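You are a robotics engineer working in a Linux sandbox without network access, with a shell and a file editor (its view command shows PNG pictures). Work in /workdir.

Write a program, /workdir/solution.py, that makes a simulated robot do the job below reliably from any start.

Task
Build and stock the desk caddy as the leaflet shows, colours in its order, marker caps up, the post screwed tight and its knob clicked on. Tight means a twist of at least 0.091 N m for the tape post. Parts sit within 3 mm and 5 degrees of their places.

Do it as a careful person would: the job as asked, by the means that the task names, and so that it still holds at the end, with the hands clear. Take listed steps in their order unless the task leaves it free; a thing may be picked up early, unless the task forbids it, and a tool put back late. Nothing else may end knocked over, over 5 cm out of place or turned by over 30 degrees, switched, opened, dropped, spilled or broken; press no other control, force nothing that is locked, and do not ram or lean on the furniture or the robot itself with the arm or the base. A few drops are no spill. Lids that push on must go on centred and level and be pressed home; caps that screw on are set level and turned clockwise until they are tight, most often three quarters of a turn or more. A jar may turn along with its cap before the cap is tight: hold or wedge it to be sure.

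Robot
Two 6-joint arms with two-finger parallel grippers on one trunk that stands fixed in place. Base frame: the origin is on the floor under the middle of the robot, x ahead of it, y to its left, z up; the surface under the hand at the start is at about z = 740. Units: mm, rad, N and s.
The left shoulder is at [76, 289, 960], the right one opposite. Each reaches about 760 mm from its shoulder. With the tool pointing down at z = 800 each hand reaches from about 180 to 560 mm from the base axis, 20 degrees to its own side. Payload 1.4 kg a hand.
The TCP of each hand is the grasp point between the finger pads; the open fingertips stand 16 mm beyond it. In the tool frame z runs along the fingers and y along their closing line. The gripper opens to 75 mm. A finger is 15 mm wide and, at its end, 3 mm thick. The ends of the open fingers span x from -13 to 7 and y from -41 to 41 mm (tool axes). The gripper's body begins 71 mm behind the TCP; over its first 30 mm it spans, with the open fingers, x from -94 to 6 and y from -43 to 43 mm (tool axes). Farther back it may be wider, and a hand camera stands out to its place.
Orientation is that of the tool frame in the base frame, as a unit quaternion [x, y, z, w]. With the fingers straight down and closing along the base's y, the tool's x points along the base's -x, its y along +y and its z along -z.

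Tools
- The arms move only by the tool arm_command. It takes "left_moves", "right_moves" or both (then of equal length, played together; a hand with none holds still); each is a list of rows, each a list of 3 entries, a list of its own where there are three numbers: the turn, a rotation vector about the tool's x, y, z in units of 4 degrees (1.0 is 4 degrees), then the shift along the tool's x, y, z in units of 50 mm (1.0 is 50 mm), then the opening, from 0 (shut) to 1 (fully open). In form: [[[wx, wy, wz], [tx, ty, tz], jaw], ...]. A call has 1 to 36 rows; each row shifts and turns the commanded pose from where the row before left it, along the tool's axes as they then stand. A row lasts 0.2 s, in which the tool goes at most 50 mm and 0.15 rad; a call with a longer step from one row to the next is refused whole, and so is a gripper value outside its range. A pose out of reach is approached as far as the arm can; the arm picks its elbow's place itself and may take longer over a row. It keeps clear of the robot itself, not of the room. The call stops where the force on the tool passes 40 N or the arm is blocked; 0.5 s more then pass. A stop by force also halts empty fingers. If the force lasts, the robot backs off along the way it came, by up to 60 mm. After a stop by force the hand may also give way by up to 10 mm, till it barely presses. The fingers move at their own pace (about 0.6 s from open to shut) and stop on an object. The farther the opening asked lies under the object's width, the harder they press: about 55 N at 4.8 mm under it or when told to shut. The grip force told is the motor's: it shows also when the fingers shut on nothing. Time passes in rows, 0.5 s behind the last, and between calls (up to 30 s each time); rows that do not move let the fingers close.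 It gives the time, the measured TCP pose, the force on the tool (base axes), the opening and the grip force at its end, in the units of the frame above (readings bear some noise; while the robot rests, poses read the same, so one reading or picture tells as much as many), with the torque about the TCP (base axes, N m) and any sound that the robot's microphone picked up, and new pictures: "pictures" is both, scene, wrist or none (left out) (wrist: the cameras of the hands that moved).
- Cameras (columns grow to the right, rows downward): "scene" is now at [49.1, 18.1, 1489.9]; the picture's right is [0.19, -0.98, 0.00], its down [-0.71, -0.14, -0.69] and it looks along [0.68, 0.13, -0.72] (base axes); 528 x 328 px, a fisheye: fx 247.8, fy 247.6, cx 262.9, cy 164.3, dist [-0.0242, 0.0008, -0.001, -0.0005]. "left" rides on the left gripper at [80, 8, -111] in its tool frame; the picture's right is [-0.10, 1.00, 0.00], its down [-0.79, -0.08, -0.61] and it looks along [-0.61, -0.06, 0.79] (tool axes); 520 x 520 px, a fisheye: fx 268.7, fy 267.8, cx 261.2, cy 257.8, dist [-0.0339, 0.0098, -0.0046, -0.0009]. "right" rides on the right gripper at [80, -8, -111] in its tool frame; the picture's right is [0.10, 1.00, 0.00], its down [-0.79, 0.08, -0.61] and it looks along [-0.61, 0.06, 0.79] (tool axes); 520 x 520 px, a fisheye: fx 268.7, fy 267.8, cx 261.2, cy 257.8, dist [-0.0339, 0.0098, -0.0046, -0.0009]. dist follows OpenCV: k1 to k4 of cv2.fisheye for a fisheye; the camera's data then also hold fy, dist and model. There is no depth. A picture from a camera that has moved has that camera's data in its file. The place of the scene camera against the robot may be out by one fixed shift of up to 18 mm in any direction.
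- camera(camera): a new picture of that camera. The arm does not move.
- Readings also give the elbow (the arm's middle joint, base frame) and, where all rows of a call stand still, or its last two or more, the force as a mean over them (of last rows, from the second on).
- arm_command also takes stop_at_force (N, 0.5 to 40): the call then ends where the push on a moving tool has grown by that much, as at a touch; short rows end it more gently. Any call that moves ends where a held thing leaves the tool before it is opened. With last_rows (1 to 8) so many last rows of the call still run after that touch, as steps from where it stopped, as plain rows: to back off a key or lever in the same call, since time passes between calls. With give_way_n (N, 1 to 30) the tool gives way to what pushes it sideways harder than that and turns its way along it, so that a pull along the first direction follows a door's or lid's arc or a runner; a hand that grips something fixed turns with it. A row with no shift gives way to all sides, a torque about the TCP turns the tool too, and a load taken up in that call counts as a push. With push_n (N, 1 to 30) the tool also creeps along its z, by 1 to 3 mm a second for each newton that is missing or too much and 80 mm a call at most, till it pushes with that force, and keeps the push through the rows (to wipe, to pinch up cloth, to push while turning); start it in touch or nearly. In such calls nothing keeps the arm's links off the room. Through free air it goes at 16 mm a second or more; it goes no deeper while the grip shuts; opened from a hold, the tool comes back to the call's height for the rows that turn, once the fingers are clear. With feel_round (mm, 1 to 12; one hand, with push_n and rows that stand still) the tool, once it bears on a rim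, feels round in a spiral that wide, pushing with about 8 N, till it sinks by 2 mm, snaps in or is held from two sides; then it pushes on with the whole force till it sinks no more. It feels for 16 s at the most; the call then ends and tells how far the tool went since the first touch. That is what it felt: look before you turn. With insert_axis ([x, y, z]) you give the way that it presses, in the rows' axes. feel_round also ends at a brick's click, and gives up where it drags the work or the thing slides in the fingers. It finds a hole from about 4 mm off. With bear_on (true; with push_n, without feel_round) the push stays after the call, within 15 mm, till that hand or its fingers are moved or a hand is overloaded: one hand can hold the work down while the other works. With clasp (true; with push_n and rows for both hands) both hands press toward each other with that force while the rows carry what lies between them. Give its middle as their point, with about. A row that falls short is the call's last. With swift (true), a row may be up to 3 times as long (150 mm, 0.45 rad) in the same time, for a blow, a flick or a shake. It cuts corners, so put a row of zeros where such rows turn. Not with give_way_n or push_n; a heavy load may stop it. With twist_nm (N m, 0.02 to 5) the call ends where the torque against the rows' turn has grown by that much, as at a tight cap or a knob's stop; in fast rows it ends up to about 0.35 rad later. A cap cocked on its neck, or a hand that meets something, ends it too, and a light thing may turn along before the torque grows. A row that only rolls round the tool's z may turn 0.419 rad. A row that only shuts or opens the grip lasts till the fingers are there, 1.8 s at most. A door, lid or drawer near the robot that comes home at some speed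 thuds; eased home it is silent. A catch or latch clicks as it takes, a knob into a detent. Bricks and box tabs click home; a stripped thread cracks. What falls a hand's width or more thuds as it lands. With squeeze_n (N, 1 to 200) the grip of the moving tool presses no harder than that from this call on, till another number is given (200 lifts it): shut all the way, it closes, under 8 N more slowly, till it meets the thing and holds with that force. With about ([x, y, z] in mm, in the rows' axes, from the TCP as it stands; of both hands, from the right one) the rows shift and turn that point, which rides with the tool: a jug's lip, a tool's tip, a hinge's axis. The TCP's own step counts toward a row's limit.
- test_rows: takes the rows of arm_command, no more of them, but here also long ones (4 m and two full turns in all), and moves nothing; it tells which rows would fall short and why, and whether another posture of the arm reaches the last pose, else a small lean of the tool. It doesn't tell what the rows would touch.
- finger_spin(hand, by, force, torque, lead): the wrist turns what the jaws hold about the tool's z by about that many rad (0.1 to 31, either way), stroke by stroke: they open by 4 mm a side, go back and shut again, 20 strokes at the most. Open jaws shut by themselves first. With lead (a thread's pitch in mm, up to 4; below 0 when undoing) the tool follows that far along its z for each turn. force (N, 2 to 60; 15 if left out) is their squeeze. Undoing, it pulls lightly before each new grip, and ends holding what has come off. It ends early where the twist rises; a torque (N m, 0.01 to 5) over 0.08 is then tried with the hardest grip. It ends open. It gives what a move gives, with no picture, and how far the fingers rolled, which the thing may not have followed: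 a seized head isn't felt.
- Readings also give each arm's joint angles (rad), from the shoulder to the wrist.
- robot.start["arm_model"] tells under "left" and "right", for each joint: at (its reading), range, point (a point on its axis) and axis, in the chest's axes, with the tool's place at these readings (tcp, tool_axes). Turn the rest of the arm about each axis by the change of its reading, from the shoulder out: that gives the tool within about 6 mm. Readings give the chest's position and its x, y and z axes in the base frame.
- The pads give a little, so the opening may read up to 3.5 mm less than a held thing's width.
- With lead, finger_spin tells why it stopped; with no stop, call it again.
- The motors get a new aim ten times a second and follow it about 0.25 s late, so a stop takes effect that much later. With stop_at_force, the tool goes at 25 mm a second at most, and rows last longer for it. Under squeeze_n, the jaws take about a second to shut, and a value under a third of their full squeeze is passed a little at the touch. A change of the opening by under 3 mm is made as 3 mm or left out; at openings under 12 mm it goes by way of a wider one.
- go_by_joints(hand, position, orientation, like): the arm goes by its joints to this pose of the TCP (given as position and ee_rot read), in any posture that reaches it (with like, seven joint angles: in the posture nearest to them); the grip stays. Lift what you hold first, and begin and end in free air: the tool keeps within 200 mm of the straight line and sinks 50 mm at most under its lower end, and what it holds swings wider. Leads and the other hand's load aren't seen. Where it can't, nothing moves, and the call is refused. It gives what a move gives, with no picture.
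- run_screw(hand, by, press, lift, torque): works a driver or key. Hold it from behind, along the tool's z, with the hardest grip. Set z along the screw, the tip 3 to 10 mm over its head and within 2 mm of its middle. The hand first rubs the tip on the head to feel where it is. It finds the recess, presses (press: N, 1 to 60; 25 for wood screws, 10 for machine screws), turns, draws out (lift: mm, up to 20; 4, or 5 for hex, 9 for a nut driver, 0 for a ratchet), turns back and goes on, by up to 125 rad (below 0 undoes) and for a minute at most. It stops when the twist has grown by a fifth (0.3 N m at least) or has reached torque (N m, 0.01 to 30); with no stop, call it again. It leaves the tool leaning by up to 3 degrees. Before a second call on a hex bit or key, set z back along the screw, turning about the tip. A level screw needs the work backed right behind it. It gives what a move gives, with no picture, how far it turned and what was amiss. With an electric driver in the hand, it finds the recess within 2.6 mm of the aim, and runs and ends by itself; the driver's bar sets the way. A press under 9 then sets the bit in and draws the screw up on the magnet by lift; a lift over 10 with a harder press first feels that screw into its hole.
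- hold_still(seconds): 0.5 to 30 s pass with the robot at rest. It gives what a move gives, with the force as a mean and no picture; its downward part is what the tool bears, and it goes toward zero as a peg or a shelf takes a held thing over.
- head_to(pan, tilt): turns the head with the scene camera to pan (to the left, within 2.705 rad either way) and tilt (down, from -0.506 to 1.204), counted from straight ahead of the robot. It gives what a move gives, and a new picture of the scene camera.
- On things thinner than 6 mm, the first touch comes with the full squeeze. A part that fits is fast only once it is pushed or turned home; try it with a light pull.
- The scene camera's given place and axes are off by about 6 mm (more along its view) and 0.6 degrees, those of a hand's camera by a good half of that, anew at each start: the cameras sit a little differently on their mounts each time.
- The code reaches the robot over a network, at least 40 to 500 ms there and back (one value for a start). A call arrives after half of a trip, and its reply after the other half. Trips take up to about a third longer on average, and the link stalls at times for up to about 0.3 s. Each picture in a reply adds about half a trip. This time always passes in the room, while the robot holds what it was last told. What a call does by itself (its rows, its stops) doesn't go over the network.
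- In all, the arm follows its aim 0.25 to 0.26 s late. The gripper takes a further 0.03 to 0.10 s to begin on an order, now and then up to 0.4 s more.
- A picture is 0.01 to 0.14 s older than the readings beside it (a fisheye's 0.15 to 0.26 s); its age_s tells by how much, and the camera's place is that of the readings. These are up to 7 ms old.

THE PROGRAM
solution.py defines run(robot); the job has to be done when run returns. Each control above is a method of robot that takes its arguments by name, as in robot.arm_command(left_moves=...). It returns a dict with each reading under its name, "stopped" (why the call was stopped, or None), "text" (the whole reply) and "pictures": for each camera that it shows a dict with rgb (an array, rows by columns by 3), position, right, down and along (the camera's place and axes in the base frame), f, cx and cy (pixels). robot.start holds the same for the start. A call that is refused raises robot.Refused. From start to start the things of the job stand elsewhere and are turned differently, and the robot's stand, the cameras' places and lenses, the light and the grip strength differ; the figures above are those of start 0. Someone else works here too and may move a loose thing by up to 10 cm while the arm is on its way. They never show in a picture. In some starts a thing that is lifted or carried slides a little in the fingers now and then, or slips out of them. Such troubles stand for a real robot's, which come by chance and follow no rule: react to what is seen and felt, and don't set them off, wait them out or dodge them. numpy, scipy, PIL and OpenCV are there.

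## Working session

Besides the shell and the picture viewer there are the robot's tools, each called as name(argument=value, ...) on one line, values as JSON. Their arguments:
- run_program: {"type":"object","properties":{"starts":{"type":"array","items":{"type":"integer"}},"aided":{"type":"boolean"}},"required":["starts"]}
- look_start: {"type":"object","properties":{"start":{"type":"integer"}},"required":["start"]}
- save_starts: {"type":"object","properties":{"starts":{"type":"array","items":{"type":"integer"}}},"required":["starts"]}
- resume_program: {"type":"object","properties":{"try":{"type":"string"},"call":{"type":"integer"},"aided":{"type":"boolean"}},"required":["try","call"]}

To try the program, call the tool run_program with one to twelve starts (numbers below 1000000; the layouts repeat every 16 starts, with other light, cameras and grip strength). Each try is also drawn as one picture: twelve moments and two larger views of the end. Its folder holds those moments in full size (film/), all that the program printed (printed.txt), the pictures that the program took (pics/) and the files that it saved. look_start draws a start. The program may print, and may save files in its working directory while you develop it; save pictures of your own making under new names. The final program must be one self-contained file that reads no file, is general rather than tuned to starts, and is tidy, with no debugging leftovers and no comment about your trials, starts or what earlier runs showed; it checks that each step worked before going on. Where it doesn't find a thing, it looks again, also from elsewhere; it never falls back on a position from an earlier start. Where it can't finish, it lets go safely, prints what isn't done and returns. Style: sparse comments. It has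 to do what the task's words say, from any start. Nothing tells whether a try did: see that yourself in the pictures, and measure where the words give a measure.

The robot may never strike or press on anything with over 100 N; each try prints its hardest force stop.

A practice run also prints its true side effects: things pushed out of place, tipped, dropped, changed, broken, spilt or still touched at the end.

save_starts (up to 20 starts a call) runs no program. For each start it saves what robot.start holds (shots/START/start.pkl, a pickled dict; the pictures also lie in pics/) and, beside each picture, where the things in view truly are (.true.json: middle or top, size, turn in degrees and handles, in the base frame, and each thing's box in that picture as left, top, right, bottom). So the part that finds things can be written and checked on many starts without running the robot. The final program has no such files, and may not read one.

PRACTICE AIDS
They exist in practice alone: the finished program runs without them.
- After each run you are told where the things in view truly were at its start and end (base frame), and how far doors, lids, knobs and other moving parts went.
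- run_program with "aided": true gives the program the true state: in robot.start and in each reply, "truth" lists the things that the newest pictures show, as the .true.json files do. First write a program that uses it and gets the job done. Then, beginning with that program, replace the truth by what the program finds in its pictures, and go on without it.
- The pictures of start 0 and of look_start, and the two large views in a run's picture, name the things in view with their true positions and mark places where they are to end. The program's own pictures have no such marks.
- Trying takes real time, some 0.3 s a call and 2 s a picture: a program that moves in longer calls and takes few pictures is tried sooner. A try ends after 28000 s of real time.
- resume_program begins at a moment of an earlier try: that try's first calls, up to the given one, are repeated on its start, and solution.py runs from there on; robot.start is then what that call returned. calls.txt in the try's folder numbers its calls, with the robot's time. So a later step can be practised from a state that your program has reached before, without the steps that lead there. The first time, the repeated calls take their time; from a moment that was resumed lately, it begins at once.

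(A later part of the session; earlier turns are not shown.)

```bash
cd /workdir/dev/src; cat d_picture.py e_world.py
```

```text
# ---------------------------------------------------------------- pictures

# Each colour from its palest to its deepest tint, as log(red / green) and log(blue / green), and its log brightness.
COLOURS = {
    "table": ((0.12, -0.10), (0.30, -0.32), (4.2, 5.1)), "wood": ((0.04, -0.22), (0.22, -0.44), (5.1, 5.6)),
    "grey": ((-0.05, 0.04), (0.02, -0.04), (4.4, 5.5)), "cream": ((0.0, 0.0), (0.06, -0.12), (4.5, 5.6)),
    "white": ((-0.03, 0.02), (0.04, -0.07), (5.15, 5.6)), "black": ((0.0, 0.0), (0.12, -0.12), (2.0, 4.2)),
    "teal": ((-0.16, -0.04), (-0.55, -0.12), (3.8, 5.6)), "blue": ((-0.18, 0.14), (-0.6, 0.5), (3.8, 5.5)),
    "green": ((-0.18, -0.38), (-0.45, -0.9), (3.8, 5.5)), "red": ((0.55, -0.1), (1.25, -0.1), (4.0, 5.5)),
    "purple": ((0.1, 0.14), (0.33, 0.5), (4.0, 5.6)), "orange": ((0.17, -0.38), (0.7, -1.15), (4.3, 5.6)),
    "yellow": ((0.02, -0.5), (0.25, -1.5), (4.2, 5.6)), "pink": ((0.2, 0.12), (0.6, 0.03), (4.3, 5.6)),
}


@cache
def colour_chances(colour):
    """How likely each entry of a table of all pixel values is to show a colour, or one of several."""
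    if isinstance(colour, tuple):
        return np.max([colour_chances(c) for c in colour], 0)
    levels = np.log(((np.arange(40) + 0.5) / 2.5) ** 2 + 8)
    r, g, b = (a.ravel() for a in np.meshgrid(levels, levels, levels, indexing="ij"))
    tint, light = np.c_[r - g, b - g], np.max([r, g, b], 0)

    def chance(pale, deep, lights):
        way = np.subtract(deep, pale)
        nearest = pale + np.clip((tint - pale) @ way / (way @ way), 0, 1)[:, None] * way
        off = norm(tint - nearest) / (0.04 + 0.07 * norm(nearest))
        return np.exp(-0.5 * (off ** 2 + ((light - np.clip(light, *lights)) / 0.16) ** 2))
    own = chance(*COLOURS[colour])
    return (own / (own + 0.05 + chance(*COLOURS["table"]))).astype(np.float32)


class Picture:
    """One fisheye picture; its camera is a body whose pose is being estimated."""

    def __init__(self, data, camera):
        self.camera, self.rgb = camera, np.asarray(data["rgb"])
        self.focus = np.array([data["f"], data.get("fy", data["f"])])
        self.middle = np.array([data["cx"], data["cy"]])
        self.distortion = np.array(data.get("dist", np.zeros(4)), float)
        self.smooth = cv2.GaussianBlur(self.rgb.astype(np.float32), (0, 0), 0.6)
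        self.size, self.arms = np.array(self.rgb.shape[1::-1]), []
        self.aim()

    def aim(self, pose=None):
        self.pose = self.camera.pose() if pose is None else pose
        self.eye = self.pose[:3, 3]

    def stretch(self, angle):
        t = np.minimum(angle * angle, 1.7)
        k = self.distortion
        return 1 + t * (k[0] + t * (k[1] + t * (k[2] + t * k[3])))

    def project(self, P):
        Q = (P - self.eye) @ self.pose[:3, :3]
        r = np.maximum(np.hypot(Q[..., 0], Q[..., 1]), 1e-9)
        angle = np.arctan2(r, Q[..., 2])
        return Q[..., :2] * (angle * self.stretch(angle) / r)[..., None] * self.focus + self.middle

    def rays(self, uv):
        m = (uv - self.middle) / self.focus
        angle = norm(m)
        for _ in range(6):
            angle = norm(m) / self.stretch(angle)
        return np.concatenate([unit(m) * np.sin(angle)[..., None], np.cos(angle)[..., None]], -1) @ self.pose[:3, :3].T

    def flow(self, P):
        """Pixels of points, and how they shift with a small motion of the points about the origin."""
        uv = self.project(P)
        G = np.stack([self.project(P + 0.01 * e) - uv for e in (X, Y, Z)], -1) / 0.01
        return uv, np.concatenate([G, np.cross(P[:, None], G)], -1)

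    def covers(self, uv):
        return np.all((uv > 4) & (uv < self.size - 5), -1) & (norm(uv - self.middle) < 262)

    def index(self, uv):
        u, v = np.moveaxis(np.clip(uv + 0.5, 0, self.size - 1).astype(np.int32), -1, 0)
        return v, u

    @cached_property
    def ridges(self):
        """For eight directions, how well each pixel looks like an edge across that direction."""
        image = cv2.GaussianBlur(np.log(self.smooth + 20), (0, 0), 0.9)
        gx, gy = cv2.Sobel(image, -1, 1, 0, scale=1 / 8), cv2.Sobel(image, -1, 0, 1, scale=1 / 8)
        xx, xy, yy = (cv2.transform(a * b, np.ones((1, 3))) for a, b in ((gx, gx), (gx, gy), (gy, gy)))
        strength = [np.minimum(np.sqrt(np.abs(c * c * xx + 2 * c * s * xy + s * s * yy)) / 0.14, 1)
                    for c, s, _ in spokes(16)[:8].astype(np.float32)]
        return np.array([cv2.GaussianBlur(strength[i] - strength[i - 4], (0, 0), 0.9) for i in range(8)])

    @cached_property
    def palette(self):
        """Each pixel's place in the table of all pixel values."""
        r, g, b = np.moveaxis(np.minimum(np.sqrt(self.smooth) * 2.5, 39).astype(np.int32), -1, 0)
        return (r * 40 + g) * 40 + b

    def likeness(self, colour, uv):
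        return colour_chances(colour)[self.palette[self.index(uv)]]

    def colour_at(self, uv):
        return self.smooth[self.index(uv)]

    def ridge_at(self, uv, normals):
        sector = np.round(np.arctan2(normals[..., 1], normals[..., 0]) * 8 / np.pi).astype(int) % 8
        return self.ridges[(sector,) + self.index(uv)]

    def edges_near(self, uv, normals, reach):
        """For each point the offset of the best edge along its normal, and a weight."""
        steps = np.arange(-np.ceil(reach.max()) - 1, np.ceil(reach.max()) + 1.01, 0.5)
        across = 0
        for aside in (-1, 0, 1):
            at = (uv[:, None] + steps[:, None] * normals[:, None] + aside * (normals[:, None, ::-1] * (1, -1))).astype(np.float32)
            across = across + cv2.remap(self.smooth, at[..., 0], at[..., 1], cv2.INTER_LINEAR, borderMode=cv2.BORDER_REPLICATE) / 3
        slope = norm(across[:, 2:] - across[:, :-2])
        contrast = slope[:, 1:-1] / (across[:, 2:-2].mean(-1) + 25)
        peak = (slope[:, 1:-1] >= slope[:, :-2]) & (slope[:, 1:-1] > slope[:, 2:]) & (np.abs(steps[2:-2]) <= reach[:, None])
        merit = peak * np.minimum(contrast, 0.25) * np.exp(-0.5 * (steps[2:-2] / (0.6 * reach[:, None])) ** 2)
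        i, j = np.arange(len(uv)), merit.argmax(1)
        a, b, c = slope[i, j], slope[i, j + 1], slope[i, j + 2]
        weight = np.clip((contrast[i, j] - 0.03) / 0.1, 0, 1) * peak[i, j]
        return (steps[j + 2] + 0.25 * (a - c) / np.minimum(a - 2 * b + c, -1e-6)) * (weight > 0), weight
# ---------------------------------------------------------------- the estimate of all poses


def loose(xy, z, tilt, yaw):
    """The spread of a pose, in mm and degrees."""
    return np.array([xy, xy, z, tilt * DEG, tilt * DEG, yaw * DEG])


Match = namedtuple("Match", "edges colour share count fits")


class Body:
    """Something with a pose relative to its parent (the room, if there is none)."""

    def __init__(self, world, kind, colour=None, parent=None, local=None, spread=None):
        self.world, self.kind, self.colour = world, kind, colour
        self.parent, self.local = parent, np.eye(4) if local is None else local
        self.at = None if spread is None else world.enrol(self, spread)
        self.known, self.misses, self.match, self.site = local is not None, 0, None, None

    def __str__(self):
        return f"{self.colour} {self.kind}" if self.kind in ("roll", "memo", "marker") else self.kind

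    @property
    def shape(self):
        return SHAPES[self.kind]

    def pose(self):
        return self.local if self.parent is None else self.parent.pose() @ self.local

    def centre(self):
        return apply(self.pose(), self.shape.centre)

    def jacobian(self):
        """How the body moves about the origin with each figure of the estimate."""
        J = np.zeros((6, len(self.world.covariance))) if self.parent is None else self.parent.jacobian()
        if self.at is not None:
            J[:, self.at] += adjoint(frame(self.pose()[:3, 3], None if self.parent is None else self.parent.pose()[:3, :3]))
        return J

    def nudge(self, d):
        self.local = frame(self.local[:3, 3] + d[:3], rot(d[3:], 1.0) @ self.local[:3, :3])

    def put(self, parent, local, spread):
        self.parent, self.local, self.known, self.misses = parent, local, True, 0
        self.world.forget(self.at, 0.0, spread)

    def loosen(self, spread):
        self.world.forget(self.at, 1.0, spread)

    def root(self):
        return self.parent.root() if isinstance(self.parent, Body) else self

    def family(self):
        return [self] + [b for child in self.world.things if child.parent is self for b in child.family()]


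class Outline:
    """The edges and colour spots of a body that one picture should show."""

    def __init__(self, body, picture, pose=None):
        self.body, pose = body, body.pose() if pose is None else pose
        eye = apply(inverse(pose), picture.eye)
        points, directions = body.shape.contour(eye)
        stride = max(1, int(norm(eye - body.shape.centre) / 300))
        self.points, self.directions, self.spots = points[::stride], directions[::stride], body.shape.facing_spots(eye)

    def measure(self, picture, pose=None):
        pose = self.body.pose() if pose is None else pose
        W = apply(pose, self.points)
        self.uv, self.flow = picture.flow(W)
        along = picture.project(W + 0.5 * self.directions @ pose[:3, :3].T) - self.uv
        self.normals = unit(along)[:, ::-1] * (-1, 1)
        self.length = np.minimum(2.5 * norm(along), 1)
        self.rows = np.einsum("ni,nij->nj", self.normals, self.flow)
        self.spot_uv, self.spot_flow = picture.flow(apply(pose, self.spots))
        return self

    def judge(self, picture):
        self.measure(picture)
        offsets, weights = picture.edges_near(self.uv, self.normals, np.full(len(self.uv), 2.0))
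        edges = np.average((np.abs(offsets) < 0.9) & (weights > 0.25), weights=self.length + 1e-6)
        colour = picture.likeness(self.body.colour, self.spot_uv).mean() if len(self.spots) >= 3 else 0.5
        return Match(edges, colour, self.share, len(self.points), edges + 0.25 * colour > 0.48)


def climb(picture, outlines, covariance, rng):
    """The small motion, within a spread, that lays outlines best on the picture; and how well edges and colours agree."""
    values, vectors = np.linalg.eigh(covariance)
    root = vectors * np.sqrt(np.maximum(values, 0))
    uv, flow, normals = (np.concatenate([getattr(o, name) for o in outlines]) for name in ("uv", "flow", "normals"))
    some = rng.permutation(len(uv))[:260]
    uv, flow, normals = uv[some], flow[some] @ root, normals[some]
    spots = [(o.body.colour, o.spot_uv, o.spot_flow @ root) for o in outlines if len(o.spots)]
    count = sum(len(s[1]) for s in spots) + 1e-9

    def evidence(z):
        edges = picture.ridge_at(uv + (z @ flow.reshape(-1, 6).T).reshape(len(z), -1, 2), normals)
        colour = sum(picture.likeness(c, p + (z @ f.reshape(-1, 6).T).reshape(len(z), -1, 2)).sum(1) for c, p, f in spots)
        return edges.mean(1), np.zeros(len(z)) + colour / count

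    def merit(z):
        return np.dot((1, 0.4), evidence(z)) - 0.003 * (z * z).sum(1)

    gains, axes = np.linalg.eigh(np.einsum("nij,nik->jk", flow, flow) / len(flow))
    pixels = np.sqrt(np.maximum(gains, 1e-9))
    z = 1.3 * rng.normal(size=(int(np.clip(30 * np.prod(1 + pixels / 2), 100, 6000)), 6))
    z[0] = 0
    z = z[np.argsort(-merit(z))[:4 + len(z) // 250]]
    for step in np.geomspace(2.5, 0.35, 14):
        tries = z[:, None] + (rng.normal(size=(len(z), 14, 6)) * np.minimum(step / pixels, 0.5) * 0.7) @ axes.T
        tries[:, 0] = z
        merits = merit(tries.reshape(-1, 6)).reshape(len(z), -1)
        z = tries[np.arange(len(z)), merits.argmax(1)]
    z = z[merits.max(1).argmax()]
    return (root @ z, *np.ravel(evidence(z[None])))


class World:
    """A Kalman filter over the errors of the arms and cameras and the poses of all things, fed by edges."""

    def __init__(self):
        self.covariance, self.members = np.zeros((0, 0)), []
        self.things, self.arms = [], []
        self.rng = np.random.default_rng(0)

    def enrol(self, member, spread):
        at = slice(len(self.covariance), len(self.covariance) + len(spread))
        self.covariance = block_diag(self.covariance, np.diag(np.square(spread)))
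        self.members.append(member)
        return at

    def forget(self, at, kept, spread):
        self.covariance[at] *= np.reshape(kept, (-1, 1))
        self.covariance[:, at] *= kept
        self.covariance[at, at] += np.diag(np.square(spread))

    def shift(self, change):
        for member in self.members:
            member.nudge(change[member.at])

    def add(self, kind, colour, parent=None, local=None, spread=loose(1, 1, 1, 1)):
        self.things.append(Body(self, kind, colour, parent, local, spread))
        return self.things[-1]

    def present(self):
        return [thing for thing in self.things if thing.known and thing.root().known]

    def blockers(self, picture, without=()):
        """All convex bodies that can hide something: their owner, the body, its pose and a margin."""
        out = [(thing, solid, pose, 0.4) for thing in self.present() if thing not in without
               for pose in [thing.pose()] for solid in thing.shape.solids]
        return out + picture.arms

    def visible(self, picture, W, owners, blockers):
        seen = picture.covers(picture.project(W))
        sight, distance = unit(W - picture.eye), norm(W - picture.eye)
        for owner, solid, pose, grow in blockers:
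            to = apply(pose, solid.centre) - picture.eye
            reach = solid.radius + 2 * grow
            cone = np.sqrt(to @ to - reach ** 2) if to @ to > reach ** 2 else -np.inf
            near = np.flatnonzero(seen & (sight @ to > cone) & (distance > norm(to) - reach))
            if len(near):
                back = inverse(pose)
                margin = np.where(owners[near] == id(owner), -0.3, grow)[:, None]
                seen[near] &= ~solid.hides(apply(back, picture.eye), apply(back, W[near]), margin)
        return seen

    def outlines(self, picture, bodies, blockers=None):
        """What should be seen of some bodies."""
        outlines = [Outline(body, picture) for body in bodies]
        if not outlines:
            return []
        sets = [apply(o.body.pose(), np.r_[o.points, o.spots]) for o in outlines]
        owners = np.concatenate([np.full(len(P), id(o.body)) for P, o in zip(sets, outlines)])
        seen = self.visible(picture, np.concatenate(sets), owners, self.blockers(picture) if blockers is None else blockers)
        for o, keep in zip(outlines, np.split(seen, np.cumsum([len(P) for P in sets]))):
            n = len(o.points)
            o.share = keep[:n].sum() / max(n, 1)
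            o.points, o.directions, o.spots = o.points[keep[:n]], o.directions[keep[:n]], o.spots[keep[n:]]
        return [o.measure(picture) for o in outlines if len(o.points) >= 6]

    def relative(self, picture, outlines):
        camera = picture.camera.jacobian()
        return np.concatenate([o.body.jacobian() - camera for o in outlines])

    def blur(self, outlines, reference):
        """How many pixels each outline may be off against a camera or another body."""
        J = reference.jacobian()
        S = [o.body.jacobian() - J for o in outlines]
        return np.array([np.sqrt(abs(np.mean(((o.rows @ (s @ self.covariance @ s.T)) * o.rows).sum(1)))) for o, s in zip(outlines, S)])

    def rough_fit(self, picture, outlines):
        """Lays outlines on the picture as one rigid group with the first; returns the change of the estimate."""
        S = self.relative(picture, outlines[:1])
        spread = S @ self.covariance @ S.T
        move = climb(picture, outlines, spread, self.rng)[0]
        change = self.covariance @ S.T @ np.linalg.lstsq(spread, move, rcond=1e-14)[0]
        self.shift(change)
        picture.aim()
        return change

    def fine_fit(self, picture, outlines, change, reaches):
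        """Fits outlines to their nearest edges; returns the change of the estimate and its new covariance."""
        S = self.relative(picture, outlines)
        cross = self.covariance @ S.T
        about = [adjoint(frame(apply(o.body.pose(), o.points.mean(0)))) * np.r_[[1] * 3, [0.5 / o.body.shape.radius] * 3]
                 * norm(o.body.centre() - picture.eye) / 2000 for o in outlines]
        slack = block_diag(*[a @ a.T for a in about])
        total = S @ cross + slack
        splits = np.cumsum([len(o.points) for o in outlines])[:-1]
        for reach in reaches:
            uv, normals = np.concatenate([o.measure(picture).uv for o in outlines]), np.concatenate([o.normals for o in outlines])
            found = picture.edges_near(uv, normals, np.full(len(uv), reach))
            offsets, weights = (np.split(a, splits) for a in found)
            step = np.zeros((len(outlines), 6))
            for _ in range(3):
                A, b = [], []
                for o, d, w, s in zip(outlines, offsets, weights, step):
                    w = 3.0 * w * o.length / (1 + ((d - o.rows @ s) / (0.3 * reach)) ** 2) ** 2
                    A.append(o.rows.T @ (o.rows * w[:, None]))
                    b.append(o.rows.T @ (w * d))
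                A = block_diag(*A)
                gain = np.linalg.inv(np.eye(len(A)) + A @ total)
                pull = gain @ (np.concatenate(b) + A @ S @ change)
                step = (total @ pull - S @ change).reshape(-1, 6)
            self.shift(cross @ pull - change)
            change = cross @ pull
            picture.aim()
        covariance = self.covariance - cross @ gain @ A @ cross.T
        return change, (covariance + covariance.T) / 2

    def fit(self, picture, outlines, rough):
        """Takes in what a picture tells of those outlines that it bears out."""
        bodies, change = [o.body for o in outlines], np.zeros(len(self.covariance))
        if rough:
            change = self.rough_fit(picture, outlines)
            outlines = self.outlines(picture, bodies)
        good, reaches = outlines, (3.5, 2.5, 2, 2)
        while good:
            change, covariance = self.fine_fit(picture, good, change, reaches)
            for o in outlines:
                o.body.match = o.judge(picture)
            kept = [o for o in good if o.body.match.fits]
            if len(kept) == len(good):
                self.covariance = covariance
                return
            good, reaches = kept, (2.5, 2)
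        self.shift(-change)
        picture.aim()

    def look(self, picture):
        """Updates the estimate from a picture; each thing's match then tells how well it was seen there."""
        fingers = [finger for arm in self.arms if arm.camera is picture.camera and not arm.held and arm.width > 25 for finger in arm.fingers]
        for body in self.things + fingers:
            body.match = None
        picture.arms = [entry for arm in self.arms for entry in arm.blockers(picture)]
        waiting = self.present() + fingers
        outlines = self.outlines(picture, waiting)
        while outlines:
            blur = self.blur(outlines, picture.camera)
            first = np.argmax([np.sqrt(len(o.points)) / max(b, 1) for o, b in zip(outlines, blur)])
            outlines.insert(0, outlines.pop(first))
            carrier = outlines[0].body.root().parent
            close = self.blur(outlines, outlines[0].body) < (2.5 if blur[first] > 1.2 else 1.2)
            group = [o for o, near in zip(outlines, close) if near and o.body.root().parent is carrier]
            self.fit(picture, group, blur[first] > 1.2)
            waiting = [o.body for o in outlines if o not in group]
            outlines = self.outlines(picture, waiting)
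```

```bash
cd /workdir/dev/src; cat f_arm.py g_search.py h_plan.py
```

```text
# ---------------------------------------------------------------- the arms

FRICTION_BAND = np.array([4.6, 14.5, 8, 5.3, 7.2, 7.4]) * 1e-3
STIFFNESS = np.array([80.0, 80, 80, 40, 15, 15])
OFFSETS, FLEX, PLAY, STAND, WANDER = (slice(6 * i, 6 * i + 6) for i in range(5))
WANDER_SPREAD = np.array([0.08, 0.05, 0.05, 0.1, 0.08, 0.08]) * DEG
BALL_RADIUS = 48.0
BALL = Solid(BALL_RADIUS * unit(grid(*[(-1, 0, 1)] * 3)))


def read_pose(reply, name):
    return frame(reply[name + "_position"], Rotation.from_quat(reply[name + "_ee_rot"]).as_matrix())


def camera_pose(data):
    u, _, vt = np.linalg.svd(np.array([data["right"], data["down"], data["along"]], float).T)
    return frame(data["position"], u @ vt)


class Arm:
    """Where a hand truly is: its joint readings, corrected by errors that the pictures reveal."""

    def __init__(self, world, name, start):
        self.world, self.name, self.side = world, name, 1 if name == "left" else -1
        self.errors = np.zeros(30)
        self.errors[FLEX] = np.array([0, 0.04, 0.04, 0.5, 0.9, 0]) * DEG
        self.errors[PLAY] = np.array([-0.16, -0.04, 0, 0, -0.04, -0.05]) * DEG
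        self.at = world.enrol(self, np.r_[np.array([1, 1, 1, 2.5, 2, 2.5, 0, 0.06, 0.08, 0.25, 0.6, 0.5]) * DEG,
                                          np.full(6, 0.03 * DEG), loose(9, 9, 0.5, 0.01), WANDER_SPREAD])
        self.lag, self.push, self.trim, self.band = np.zeros(6), np.zeros(6), np.zeros(6), FRICTION_BAND
        self.command, self.jaw, self.held, self.grasp, self.berth = read_pose(start, name), FULL_OPENING, None, None, 2.0
        self.q = self.aim = joints_for(self.side, self.command)[0]
        mount = inverse(read_pose(start, name)) @ camera_pose(start["pictures"][name])
        self.camera = Body(world, "camera", None, self, mount, loose(2.8, 2.8, 0.35, 0.35))
        self.fingers = [Body(world, kind, None, self, np.eye(4)) for kind in ("left finger", "right finger")]
        self.palm = Body(world, "palm", None, self, np.eye(4))
        self.read(start)
        world.arms.append(self)

    def read(self, reply):
        q = joints_for(self.side, read_pose(reply, self.name))[0]
        self.lag = np.clip(self.lag + (q - self.q) / 0.003, -1, 1)
        self.unsettle(np.exp(-np.maximum(np.abs(q - self.q) - 0.001, 0) / 0.02))
        self.q, self.width = q, reply[self.name + "_gripper_width"]
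        self.force, self.torque = np.array(reply[self.name + "_force"]), np.array(reply[self.name + "_wrist_torque"])
        self.grip = reply[self.name + "_grip_force"]  #D
        for finger, sign in zip(self.fingers, (-1, 1)):
            finger.local = frame(sign * self.width / 2 * Y)
        self.cached = None

    def unsettle(self, kept, more=1.0):
        at = slice(self.at.start + WANDER.start, self.at.stop)
        self.errors[WANDER] *= kept
        self.world.forget(at, kept * np.ones(6), more * WANDER_SPREAD * np.sqrt(1 - kept ** 2))
        self.cached = None

    def nudge(self, d):
        self.errors += d
        self.cached = None

    def stand(self):
        return frame(shoulder(self.side)) @ motion(self.errors[STAND]) @ frame(-shoulder(self.side))

    def bias(self, q):
        return self.errors[OFFSETS] + self.errors[FLEX] * joint_loads(self.side, q)

    def true_pose(self, q):
        return self.stand() @ linkage(self.side, q + self.bias(q))[0]

    def joints_to(self, T):
        """The angles at which the tool truly has this pose, and the stretch left."""
        q, spare = joints_for(self.side, inverse(self.stand()) @ T)
        return q - self.bias(q - self.bias(q)), spare

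    def state(self):
        if self.cached is None:
            loads = joint_loads(self.side, self.q)
            T, points, axes = linkage(self.side, self.angles() + self.bias(self.q))
            stand = self.stand()
            points, axes = apply(stand, points), axes @ stand[:3, :3].T
            J = np.r_[np.cross(points, axes).T, axes.T]
            self.cached = stand @ T, np.c_[J, J * loads, J * self.lag, adjoint(frame(shoulder(self.side))), J]
        return self.cached

    def pose(self):
        return self.state()[0]

    def jacobian(self):
        J = np.zeros((6, len(self.world.covariance)))
        J[:, self.at] = self.state()[1]
        return J

    def balls(self, q):
        """The centres of balls that cover the links between the shoulder and the hand."""
        _, P, axes = linkage(self.side, q + self.bias(q))
        elbow, wrist, hand = P[..., 2, :], P[..., 3, :], P[..., 4, :]
        fore = (wrist - elbow) + FOREARM[0] * np.cross(axes[..., 2, :], unit(wrist - elbow))
        centres = [P[..., 1, :] + t * (elbow - P[..., 1, :]) for t in (0.4, 0.6, 0.8, 1)] + [wrist, hand]
        centres += [wrist - t * fore for t in (0.2, 0.4, 0.6, 0.8, 1)] + [hand - 65 * self.side * axes[..., 4, :]]
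        return apply(self.stand(), np.stack(centres, -2))

    def solids(self):
        """The convex bodies of the whole arm, each with its owner and pose."""
        hand = [(body, solid, body.pose()) for body in self.fingers + [self.palm] for solid in body.shape.solids]
        return hand + [(self, BALL, frame(centre)) for centre in self.balls(self.q)]

    def blockers(self, picture):
        if picture.camera is self.camera:
            return [entry + (1.5,) for entry in self.solids() if entry[0] is not self and entry[1] not in CAMERA_SOLIDS]
        return [entry + (4.0,) for entry in self.solids()]

    def angles(self):
        """The readings, corrected by the joints' present play."""
        return self.q + self.errors[PLAY] * self.lag + self.errors[WANDER]

    def lead(self, qs):
        """The poses to command so that the joints go through these angles, in spite of their play and friction."""
        poses, last = [], self.angles()
        for q in qs:
            self.push = np.where(np.abs(q - last) > 0.0007, np.sign(q - last), 0.6 * self.push)
            self.aim, last = q - self.errors[PLAY] * np.where(np.abs(self.push) == 1, self.push, self.lag) - self.errors[WANDER], q
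            poses.append(linkage(self.side, np.clip(self.aim + self.band * self.push + self.trim, JOINT_LOW, JOINT_HIGH))[0])
        return poses

    def pressing(self, q, newtons):
        """The pose to command so that the hand, held up at these angles, presses straight down."""
        T, points, axes = linkage(self.side, q)
        return linkage(self.side, q - newtons * np.cross(axes, T[:3, 3] - points)[:, 2] / 1000 / STIFFNESS)[0]

    def learn(self):
        """Adapts the allowance for friction to where a free move has ended."""
        miss = np.clip(self.aim - self.q, -0.01, 0.01) * (np.abs(self.push) == 1)
        self.band = np.clip(self.band + 0.04 * miss * self.push, 0.5 * FRICTION_BAND, 2 * FRICTION_BAND)
        self.trim += 0.04 * miss

    def rows(self, poses):
        """The rows that take the command through these poses."""
        rows = []
        for T in poses:
            start, step = self.command, twist(inverse(self.command) @ T)
            count = int(max(norm(step[:3]) / 49, norm(step[3:]) / 0.147)) + 1
            for k in range(count):
                following = blend(start, T, (k + 1) / count)
                step, self.command = twist(inverse(self.command) @ following), following
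                rows.append([(step[3:] / (4 * DEG)).tolist(), (step[:3] / 50).tolist(), self.jaw / FULL_OPENING])
        return rows
# ---------------------------------------------------------------- finding things

WORK_AREA = ((130, -640), (800, 640))


class Search:
    """Finds things and tells them apart in a set of pictures of an unchanged room."""

    def __init__(self, world, pictures):
        self.world, self.pictures, self.rng = world, pictures, world.rng
        for picture in pictures:
            outlines = world.outlines(picture, world.present())
            if outlines:
                root = adjoint(frame(picture.eye)) * loose(4, 4, 0.5, 0.5)
                picture.aim(inverse(motion(climb(picture, outlines, root @ root.T, self.rng)[0])) @ picture.pose)

    @staticmethod
    def unclaimed(picture, blockers):
        """The pixels that no known thing covers."""
        mask = np.zeros(picture.rgb.shape[:2], np.uint8)
        for _, solid, pose, _ in blockers:
            P = apply(pose, solid.points)
            if ((P - picture.eye) @ picture.pose[:3, 2]).min() > 0:
                cv2.fillConvexPoly(mask, cv2.convexHull(picture.project(P).round().astype(np.int32)), 1)
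        return cv2.dilate(mask, np.ones((3, 3))) == 0

    def guesses(self, thing, picture, rest, turns, area):
        """The most promising poses of a resting thing with all that it carries, by its colours and upper edges."""
        free = self.unclaimed(picture, self.world.blockers(picture, thing.family()))
        parts = [(body, rest @ inverse(thing.pose()) @ body.pose()) for body in thing.family()]
        spots = [(body.colour, apply(T, s[:, 0]), s[:, 1] @ T[:3, :3].T) for body, T in parts
                 for s in [self.rng.permutation(body.shape.spots)[:24 // len(parts) + 3]]]
        edges = self.rng.permutation(np.concatenate([apply(T, body.shape.upper_edges(T[2, :3])) for body, T in parts]))[:48]
        hue = colour_chances(tuple(c for body, _ in parts for c in np.atleast_1d(body.colour).tolist()))[picture.palette] * free
        places = grid(*(np.arange(a, b, thing.shape.step) for a, b in zip(*area)), [0])
        uv = picture.project(places + apply(rest, thing.shape.centre)[2] * Z)
        places = places[picture.covers(uv) & (cv2.dilate(cv2.blur(hue, (5, 5)), np.ones((21, 21)))[picture.index(uv)] > 0.15)]
        scores = np.zeros((len(turns), len(places)))
        for score, R in zip(scores, spin(2, turns)):
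            seen, total = 0, 0
            for colour, points, normals in spots:
                P = places[:, None] + points @ R.T
                facing = ((picture.eye - P) * (normals @ R.T)).sum(-1) > 0.25 * norm(picture.eye - P)
                uv = picture.project(P)
                use = facing & picture.covers(uv) & free[picture.index(uv)]
                score += (picture.likeness(colour, uv) * use).sum(1)
                seen, total = seen + use.sum(1), total + facing.sum(1)
            score /= 0.7 * seen + 0.3 * total + 1
            score[score < 0.2] = 0
            uv, on = (picture.project(places[score > 0, None] + edges[:, i] @ R.T) for i in (0, 1))
            use = picture.covers(uv) & free[picture.index(uv)]
            ridge = (picture.ridge_at(uv, (on - uv)[..., ::-1] * (-1, 1)) * use).sum(1) / (0.6 * use.sum(1) + 0.4 * len(edges))
            score[score > 0] = (score[score > 0] + 0.3) * (ridge + 0.04)
        enough = max(0.05, 0.3 * scores.max(initial=0))
        for _ in range(8):
            if scores.max(initial=0) > enough:
                i, j = np.unravel_index(scores.argmax(), scores.shape)
                scores[np.ix_(np.abs(wrap(turns - turns[i])) < 0.4, norm(places - places[j]) < 20)] = 0
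                yield flat(*places[j], turns[i]) @ rest

    def merit(self, thing, pose, picture, spreads):
        """How well a thing explains a picture near a pose, the share of it that shows, and the best pose there."""
        family, before, value, share = thing.family(), (thing.parent, thing.local), 0.0, 0.0
        thing.parent, thing.local = None, pose
        for spread in spreads:
            outlines = self.world.outlines(picture, family)
            if outlines:
                root = adjoint(frame(thing.centre())) * spread
                move, edges, colour = climb(picture, outlines, root @ root.T, self.rng)
                centre = thing.centre() + move[:3] + np.cross(move[3:], thing.centre())
                thing.local = turned(shifted(thing.local, centre - thing.centre()), move[3:], centre)
                value, share = edges * (0.4 + 0.6 * colour), min(1.0, max(o.share for o in outlines) / 0.8)
        pose, (thing.parent, thing.local) = thing.local, before
        return value, share, pose

    def support(self, thing, pose):
        """How well all pictures bear out a pose."""
        values, shares, _ = zip(*(self.merit(thing, pose, picture, [loose(1.5, 0.5, 0, 1.5)]) for picture in self.pictures))
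        return np.average(values, weights=np.square(shares) + 1e-9) * np.sqrt(max(shares))

    def overlaps(self, thing, pose):
        P = apply(pose, thing.shape.centre + 0.7 * (thing.shape.skin - thing.shape.centre))
        return any(solid.distance(apply(inverse(other.pose()), P)).min() < -1 for other in self.world.present()
                   if other not in thing.family() for solid in other.shape.solids)

    def find(self, things, rests, area=WORK_AREA, poses=(), enough=0.15):
        """Looks for things of one kind that rest on the table within an area, given by two corners, or have one of some poses."""
        thing, found, rated = things[0], [], []
        for body in things:
            body.known = False
        thing.known = True
        for picture, (rest, turns) in product(self.pictures, rests):
            for guess in self.guesses(thing, picture, rest, turns, area):
                spread = loose(thing.shape.step, 0, 0, 7 * (len(turns) > 1))
                value, share, pose = self.merit(thing, guess, picture, [spread, 0.4 * spread])
                found.append((value * np.sqrt(share), pose))
        for value, pose in sorted(found, key=lambda f: -f[0]):
            P = apply(pose, thing.shape.points)
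            same = any(norm(apply(T, thing.shape.points) - P).max() < 6 for _, T in rated)
            if value > 0.6 * enough and len(rated) < 4 + 3 * len(things) and not same and not self.overlaps(thing, pose):
                rated.append((self.support(thing, pose), pose))
        rated += [(self.support(thing, pose), pose) for pose in poses if not self.overlaps(thing, pose)]
        thing.known, self.last = False, []
        for value, pose in sorted(rated, key=lambda f: -f[0]):
            missing = [body for body in things if not body.known]
            if missing and not self.overlaps(missing[0], pose): self.last.append(value)
            if missing and value > enough and not self.overlaps(missing[0], pose):
                missing[0].put(None, pose, loose(8, 0.15, 0.1, 5))

    def choose(self, thing, locals_):
        """Gives a thing that one of several poses on its parent which the pictures bear out best."""
        parent = np.eye(4) if thing.parent is None else thing.parent.pose()
        values = [self.support(thing, parent @ local) for local in locals_]
        self.last = values
        thing.local = locals_[int(np.argmax(values))]

    def name_colours(self, things, colours):
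        """Shares out colours among things of one kind."""
        votes = np.full((len(things), len(colours)), 0.5)
        for picture in self.pictures:
            for o in self.world.outlines(picture, things):
                votes[things.index(o.body)] += [picture.likeness(colour, o.spot_uv).sum() for colour in colours]
        self.last = votes
        odds = np.log(votes / votes.sum(1, keepdims=True))
        for thing, i in zip(things, max(permutations(range(len(colours)), len(things)), key=lambda p: odds[range(len(p)), p].sum())):
            thing.colour = colours[i]
# ---------------------------------------------------------------- clearance, paths and grasps

PAD = np.array([0.0, 0, 7])
SPINS = np.array([flat(0, 0, 0, a) for a in np.arange(24) * np.pi / 12])
SYMMETRIES = {"long wall": SPINS[:1], "cross wall": SPINS[::12], "plate": SPINS[::12], "memo": SPINS[::12], "base": SPINS[:1],
              "post": SPINS, "knob": SPINS, "roll": SPINS, "marker": SPINS}
Grasp = namedtuple("Grasp", "tool width opening cost")
Reach = namedtuple("Reach", "score tool symmetry")


def pinches(closing, up, width, spare, points, leans, flips=(1,), lean_cost=0.5):
    """Grasps across an axis at some points (x, y, z and a cost), leaning about that axis by so many degrees."""
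    grasps = []
    for (*point, cost), lean, flip in product(points, leans, flips):
        z, y = rot(closing, lean * DEG) @ -up, flip * closing
        R = np.array([np.cross(y, z), y, z]).T
        grasps.append(Grasp(frame(point - R @ PAD, R), width, min(FULL_OPENING, width + spare), cost + lean_cost * min(abs(lean) / 45, 1.5) ** 1.5))
    return grasps


LEANS, ALL_ROUND = [*range(-50, 51, 10), -45, 45], range(-180, 180, 10)
GRASPS = {
    "long wall": pinches(Y, Z, 5, 20, [(x, 0, WALL_TOP - 13, abs(x) / 60) for x in (-38, -6, 3, 15, 30, 50)], LEANS, (1, -1)),
    "cross wall": pinches(Y, Z, 5, 18, [(0, 0, 55, 0), (-13, 0, 54, 0.3), (13, 0, 54, 0.3)], LEANS),
    "plate": pinches(Y, Z, 55.4, 20, [(x, 0, 12.5, abs(x) / 50) for x in (-30, -15, 0, 15, 30)], LEANS),
    "memo": pinches(Y, Z, 41.6, 24, [(0, 0, 68, 0)], LEANS) + pinches(X, Z, 20.7, 24, [(0, 0, 68, 0.3), (0, 0, 76, 0.6)], LEANS),
    "post": pinches(Y, Z, 2 * POST_RADIUS, 24, [(0, 0, z, 0) for z in (24, 38, 52)], ALL_ROUND, lean_cost=0.2),
    "knob": pinches(Y, Z, 2 * KNOB_RADIUS, 24, [(0, 0, 11.5, 0)], LEANS),
    "roll": pinches(Y, Z, 42, 24, [(0, 0, 11.5, 0)], LEANS),
    "marker": pinches(Y, Z, 14, 20, [(0, 0, 108, 0), (0, 0, 92, 0.3)], LEANS),
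}
SCREWING = pinches(Y, Z, 2 * POST_RADIUS, 24, [(0, 0, 52, 0)], range(-40, 41, 10), lean_cost=1.5)


def ease(arm, tools):
    """How comfortably an arm reaches poses: 1 at best, negative if it doesn't; and the readings there."""
    q, spare = arm.joints_to(tools)
    room = np.minimum(q - JOINT_LOW, JOINT_HIGH - q) - (0.04, 0.04, 0.04, 0.04, 0.25, 0.05)
    return np.minimum(np.minimum((spare - 7) / 30, room.min(-1) / 0.25), 1), q


def trunk_gap(side, P):
    """How far points are from the robot's trunk and from the arm's own shoulder."""
    beyond = np.stack([P[..., 0], np.abs(P[..., 1]), P[..., 2]], -1) - (165, 430, 860)
    return np.minimum(norm(np.maximum(beyond, 0)) + np.minimum(beyond.max(-1), 0), norm(P[..., :2] - shoulder(side)[:2]) - 68)


def hand_solids(width):
    """The hand's convex bodies, each with its pose in the tool's axes and the room that it needs."""
    fingers = [(solid, frame(sign * width / 2 * Y), room) for kind, sign in (("left finger", -1), ("right finger", 1))
               for solid, room in zip(SHAPES[kind].solids, (1.0, 1.5, 3.0))]
    return fingers + [(solid, np.eye(4), 5.0) for solid in SHAPES["palm"].solids]


def carried(thing, local):
    return [(solid, local, 0.0) for solid in thing.shape.solids]


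class Obstacles:
    """What one arm may hit, as points."""

    def __init__(self, arm, without=(), more=(), other_arm=True):
        self.arm, world = arm, arm.world
        holders = (None,) + (tuple(a for a in world.arms if a is not arm) if other_arm else ())
        clouds = [apply(t.pose(), t.shape.skin) for t in world.present() if t.root().parent in holders and t not in without]
        clouds += [apply(pose, solid.coat) for other in holders[1:] for _, solid, pose in other.solids()]
        self.points = np.concatenate([[-1e3 * X], *clouds, *more])
        self.tree = cKDTree(self.points)

    def gaps(self, qs, solids, enough=25.0):
        """How far the arm stays from everything at each set of readings, beyond the room that it needs."""
        arm = self.arm
        tools, balls, (readings, joints, _) = arm.true_pose(qs), arm.balls(qs), linkage(arm.side, qs)
        gaps = np.minimum(self.tree.query(balls)[0], balls[..., 2] - TABLE).min(1) - BALL_RADIUS - 5
        gaps = np.minimum(np.minimum(gaps, enough), trunk_gap(arm.side, joints[:, 4]) - 65 - arm.berth)
        for solid, local, room in solids:
            near = trunk_gap(arm.side, apply(readings @ local, solid.centre[None])[:, 0]) - solid.radius - arm.berth < gaps
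            gaps[near] = np.minimum(gaps[near], trunk_gap(arm.side, apply(readings[near] @ local, solid.coat)).min(1) - arm.berth)
            poses = tools @ local
            gaps = np.minimum(gaps, apply(poses, solid.points)[..., 2].min(1) - TABLE - room)
            centres = apply(poses, solid.centre[None])[:, 0]
            for i in np.flatnonzero(self.tree.query(centres)[0] - solid.radius - room < gaps):
                near = self.points[self.tree.query_ball_point(centres[i], solid.radius + room + max(gaps[i], 0))]
                gaps[i] = min(gaps[i], solid.distance(apply(inverse(poses[i]), near)).min(initial=np.inf) - room)
        return gaps


def joint_line(arm, a, b, stride=35.0):
    """Readings from a (left out) to b, each a row's way from the last."""
    tools = linkage(arm.side, np.linspace(a, b, 9))[0]
    steps = np.array([twist(inverse(A) @ B) for A, B in zip(tools, tools[1:])])
    count = int(8 * max(norm(steps[:, :3]).max() / stride, norm(steps[:, 3:]).max() / (stride / 290))) + 1
    return np.linspace(a, b, count + 1)[1:]


def plan_path(arm, goal, solids, wanted=22.0):
    """Readings that lead from the present ones to a goal in a wide berth, or None."""
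    obstacles, rng, start = Obstacles(arm), arm.world.rng, arm.angles()
    ends = np.array([start, goal])
    at_ends, end_tools = obstacles.gaps(ends, solids), arm.true_pose(ends)

    def raised(q, height):
        tool = arm.true_pose(q)
        inward = unit((shoulder(arm.side) - tool[:3, 3]) * (1, 1, 0))
        eases, qs = ease(arm, np.array([shifted(tool, h * (Z + t * inward)) for h in (height, height / 2) for t in (0, 0.3, 0.8, -0.4)]))
        return qs[eases > 0][0] if height and eases.max() > 0 else q

    def routes():
        for a, b in sorted(product((0, 50, 110, 180), repeat=2), key=sum):
            yield [raised(start, a), raised(goal, b)]
        for _ in range(60):
            a, b = raised(start, rng.uniform(20, 180)), raised(goal, rng.uniform(20, 180))
            yield [a, np.clip((a + b) / 2 + rng.normal(size=6) * 0.45, JOINT_LOW + 0.1, JOINT_HIGH - 0.1), b]

    best = (0, None)
    for count, route in enumerate(routes()):
        stops = [start, *route, goal]
        fine = np.concatenate([joint_line(arm, a, b, 18.0) for a, b in zip(stops, stops[1:])])
        away = norm(arm.true_pose(fine)[:, None, :3, 3] - end_tools[:, :3, 3])
        needed = np.minimum((np.minimum(at_ends, 12) - 1.5 + 0.2 * away).min(1), wanted)
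        shortfall = (needed - obstacles.gaps(fine, solids)).max()
        if 10 - shortfall > best[0] and (shortfall <= 0 or min(at_ends.min(), 12) > shortfall):
            best = (10 - shortfall, stops)
        if best[0] >= 10 or (count >= 16 and best[1]):
            break
    stops = best[1]
    return stops and np.concatenate([joint_line(arm, a, b) for a, b in zip(stops, stops[1:]) if a is not b] or [ends[1:]])


class Station:
    """How one arm can have its hand on a thing that is at a certain pose, coming from above."""

    def __init__(self, arm, thing, pose, lift, spare=None):
        self.arm, self.thing, self.pose, self.lift, self.spare = arm, thing, pose, lift, spare
        self.symmetries = SYMMETRIES[thing.kind]
        self.obstacles = Obstacles(arm, [thing], [apply(pose, thing.shape.skin)], other_arm=False)
        self.rated = {}

    def eases(self, grasp):
        tools = self.pose @ self.symmetries @ grasp.tool
        eases, qs = ease(self.arm, np.stack([tools, shifted(tools, self.lift / 2 * Z), shifted(tools, self.lift * Z)], 1))
        return eases.min(1), qs, tools

    def hope(self, grasp):
        return self.eases(grasp)[0].max()

    def reach(self, grasp):
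        """The best way to have a grasp here, or None."""
        if id(grasp) not in self.rated:
            (eases, qs, tools), best = self.eases(grasp), None
            solids = hand_solids(grasp.opening if self.spare is None else min(FULL_OPENING, grasp.width + self.spare))
            for i in np.argsort(-eases):
                if eases[i] <= 0 or (best and best.score >= eases[i] - 0.05):
                    break
                if self.obstacles.gaps(qs[i, :1], solids, 1.0)[0] > 0 and self.obstacles.gaps(qs[i, 1:], solids, 1.0).min() > 0:
                    score = eases[i] - 0.08 * (6 - self.roominess(qs[i, :1], solids))
                    if not best or score > best.score:
                        best = Reach(score, tools[i], self.symmetries[i])
            self.rated[id(grasp)] = (grasp, best)
        return self.rated[id(grasp)][1]

    def roominess(self, qs, solids):
        return self.obstacles.gaps(qs, solids[1:3] + solids[4:], 6.0)[0]


def best_grasp(stations, grasps):
    """The grasp that suits one arm best at all of its stations, with its score."""
    hopes = [[station.hope(grasp) for station in stations] for grasp in grasps]
    hopes = np.array([sum(h) - grasp.cost if min(h) > 0 else -np.inf for h, grasp in zip(hopes, grasps)])
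    best = (-np.inf, None)
    for i in np.argsort(-hopes):
        if hopes[i] <= best[0]:
            break
        if all(station.reach(grasps[i]) for station in stations):
            score = sum(station.reach(grasps[i]).score for station in stations) - grasps[i].cost
            best = max(best, (score, grasps[i]), key=lambda b: b[0])
    return best


def best_arc(arms, post):
    """The hand, the grasp and the clockwise series of poses with which a standing post is best turned."""
    turns, options = np.array([flat(0, 0, 0, -a * DEG) for a in range(0, 360, 5)]), []
    for arm in arms:
        station = Station(arm, post, post.pose(), 0)
        for grasp in SCREWING:
            tools = post.pose() @ turns @ grasp.tool
            eases, qs = ease(arm, tools)
            eases[ease(arm, shifted(tools, 35 * Z))[0] < 0] = 0
            for i in np.flatnonzero(eases > 0.15):
                eases[i] *= station.obstacles.gaps(qs[i:i + 1], hand_solids(grasp.opening), 5.0)[0] > 3
            for first, count in product(range(len(turns)), (6, 9, 12, 15, 18, 21)):
                arc = (first + np.arange(count + 1)) % len(turns)
                if eases[arc].min() > 0.15:
                    options.append((np.log(count) + eases[arc].min() - grasp.cost, arm, grasp, turns[arc]))
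    return max(options, key=lambda option: option[0])[1:] if options else None
```

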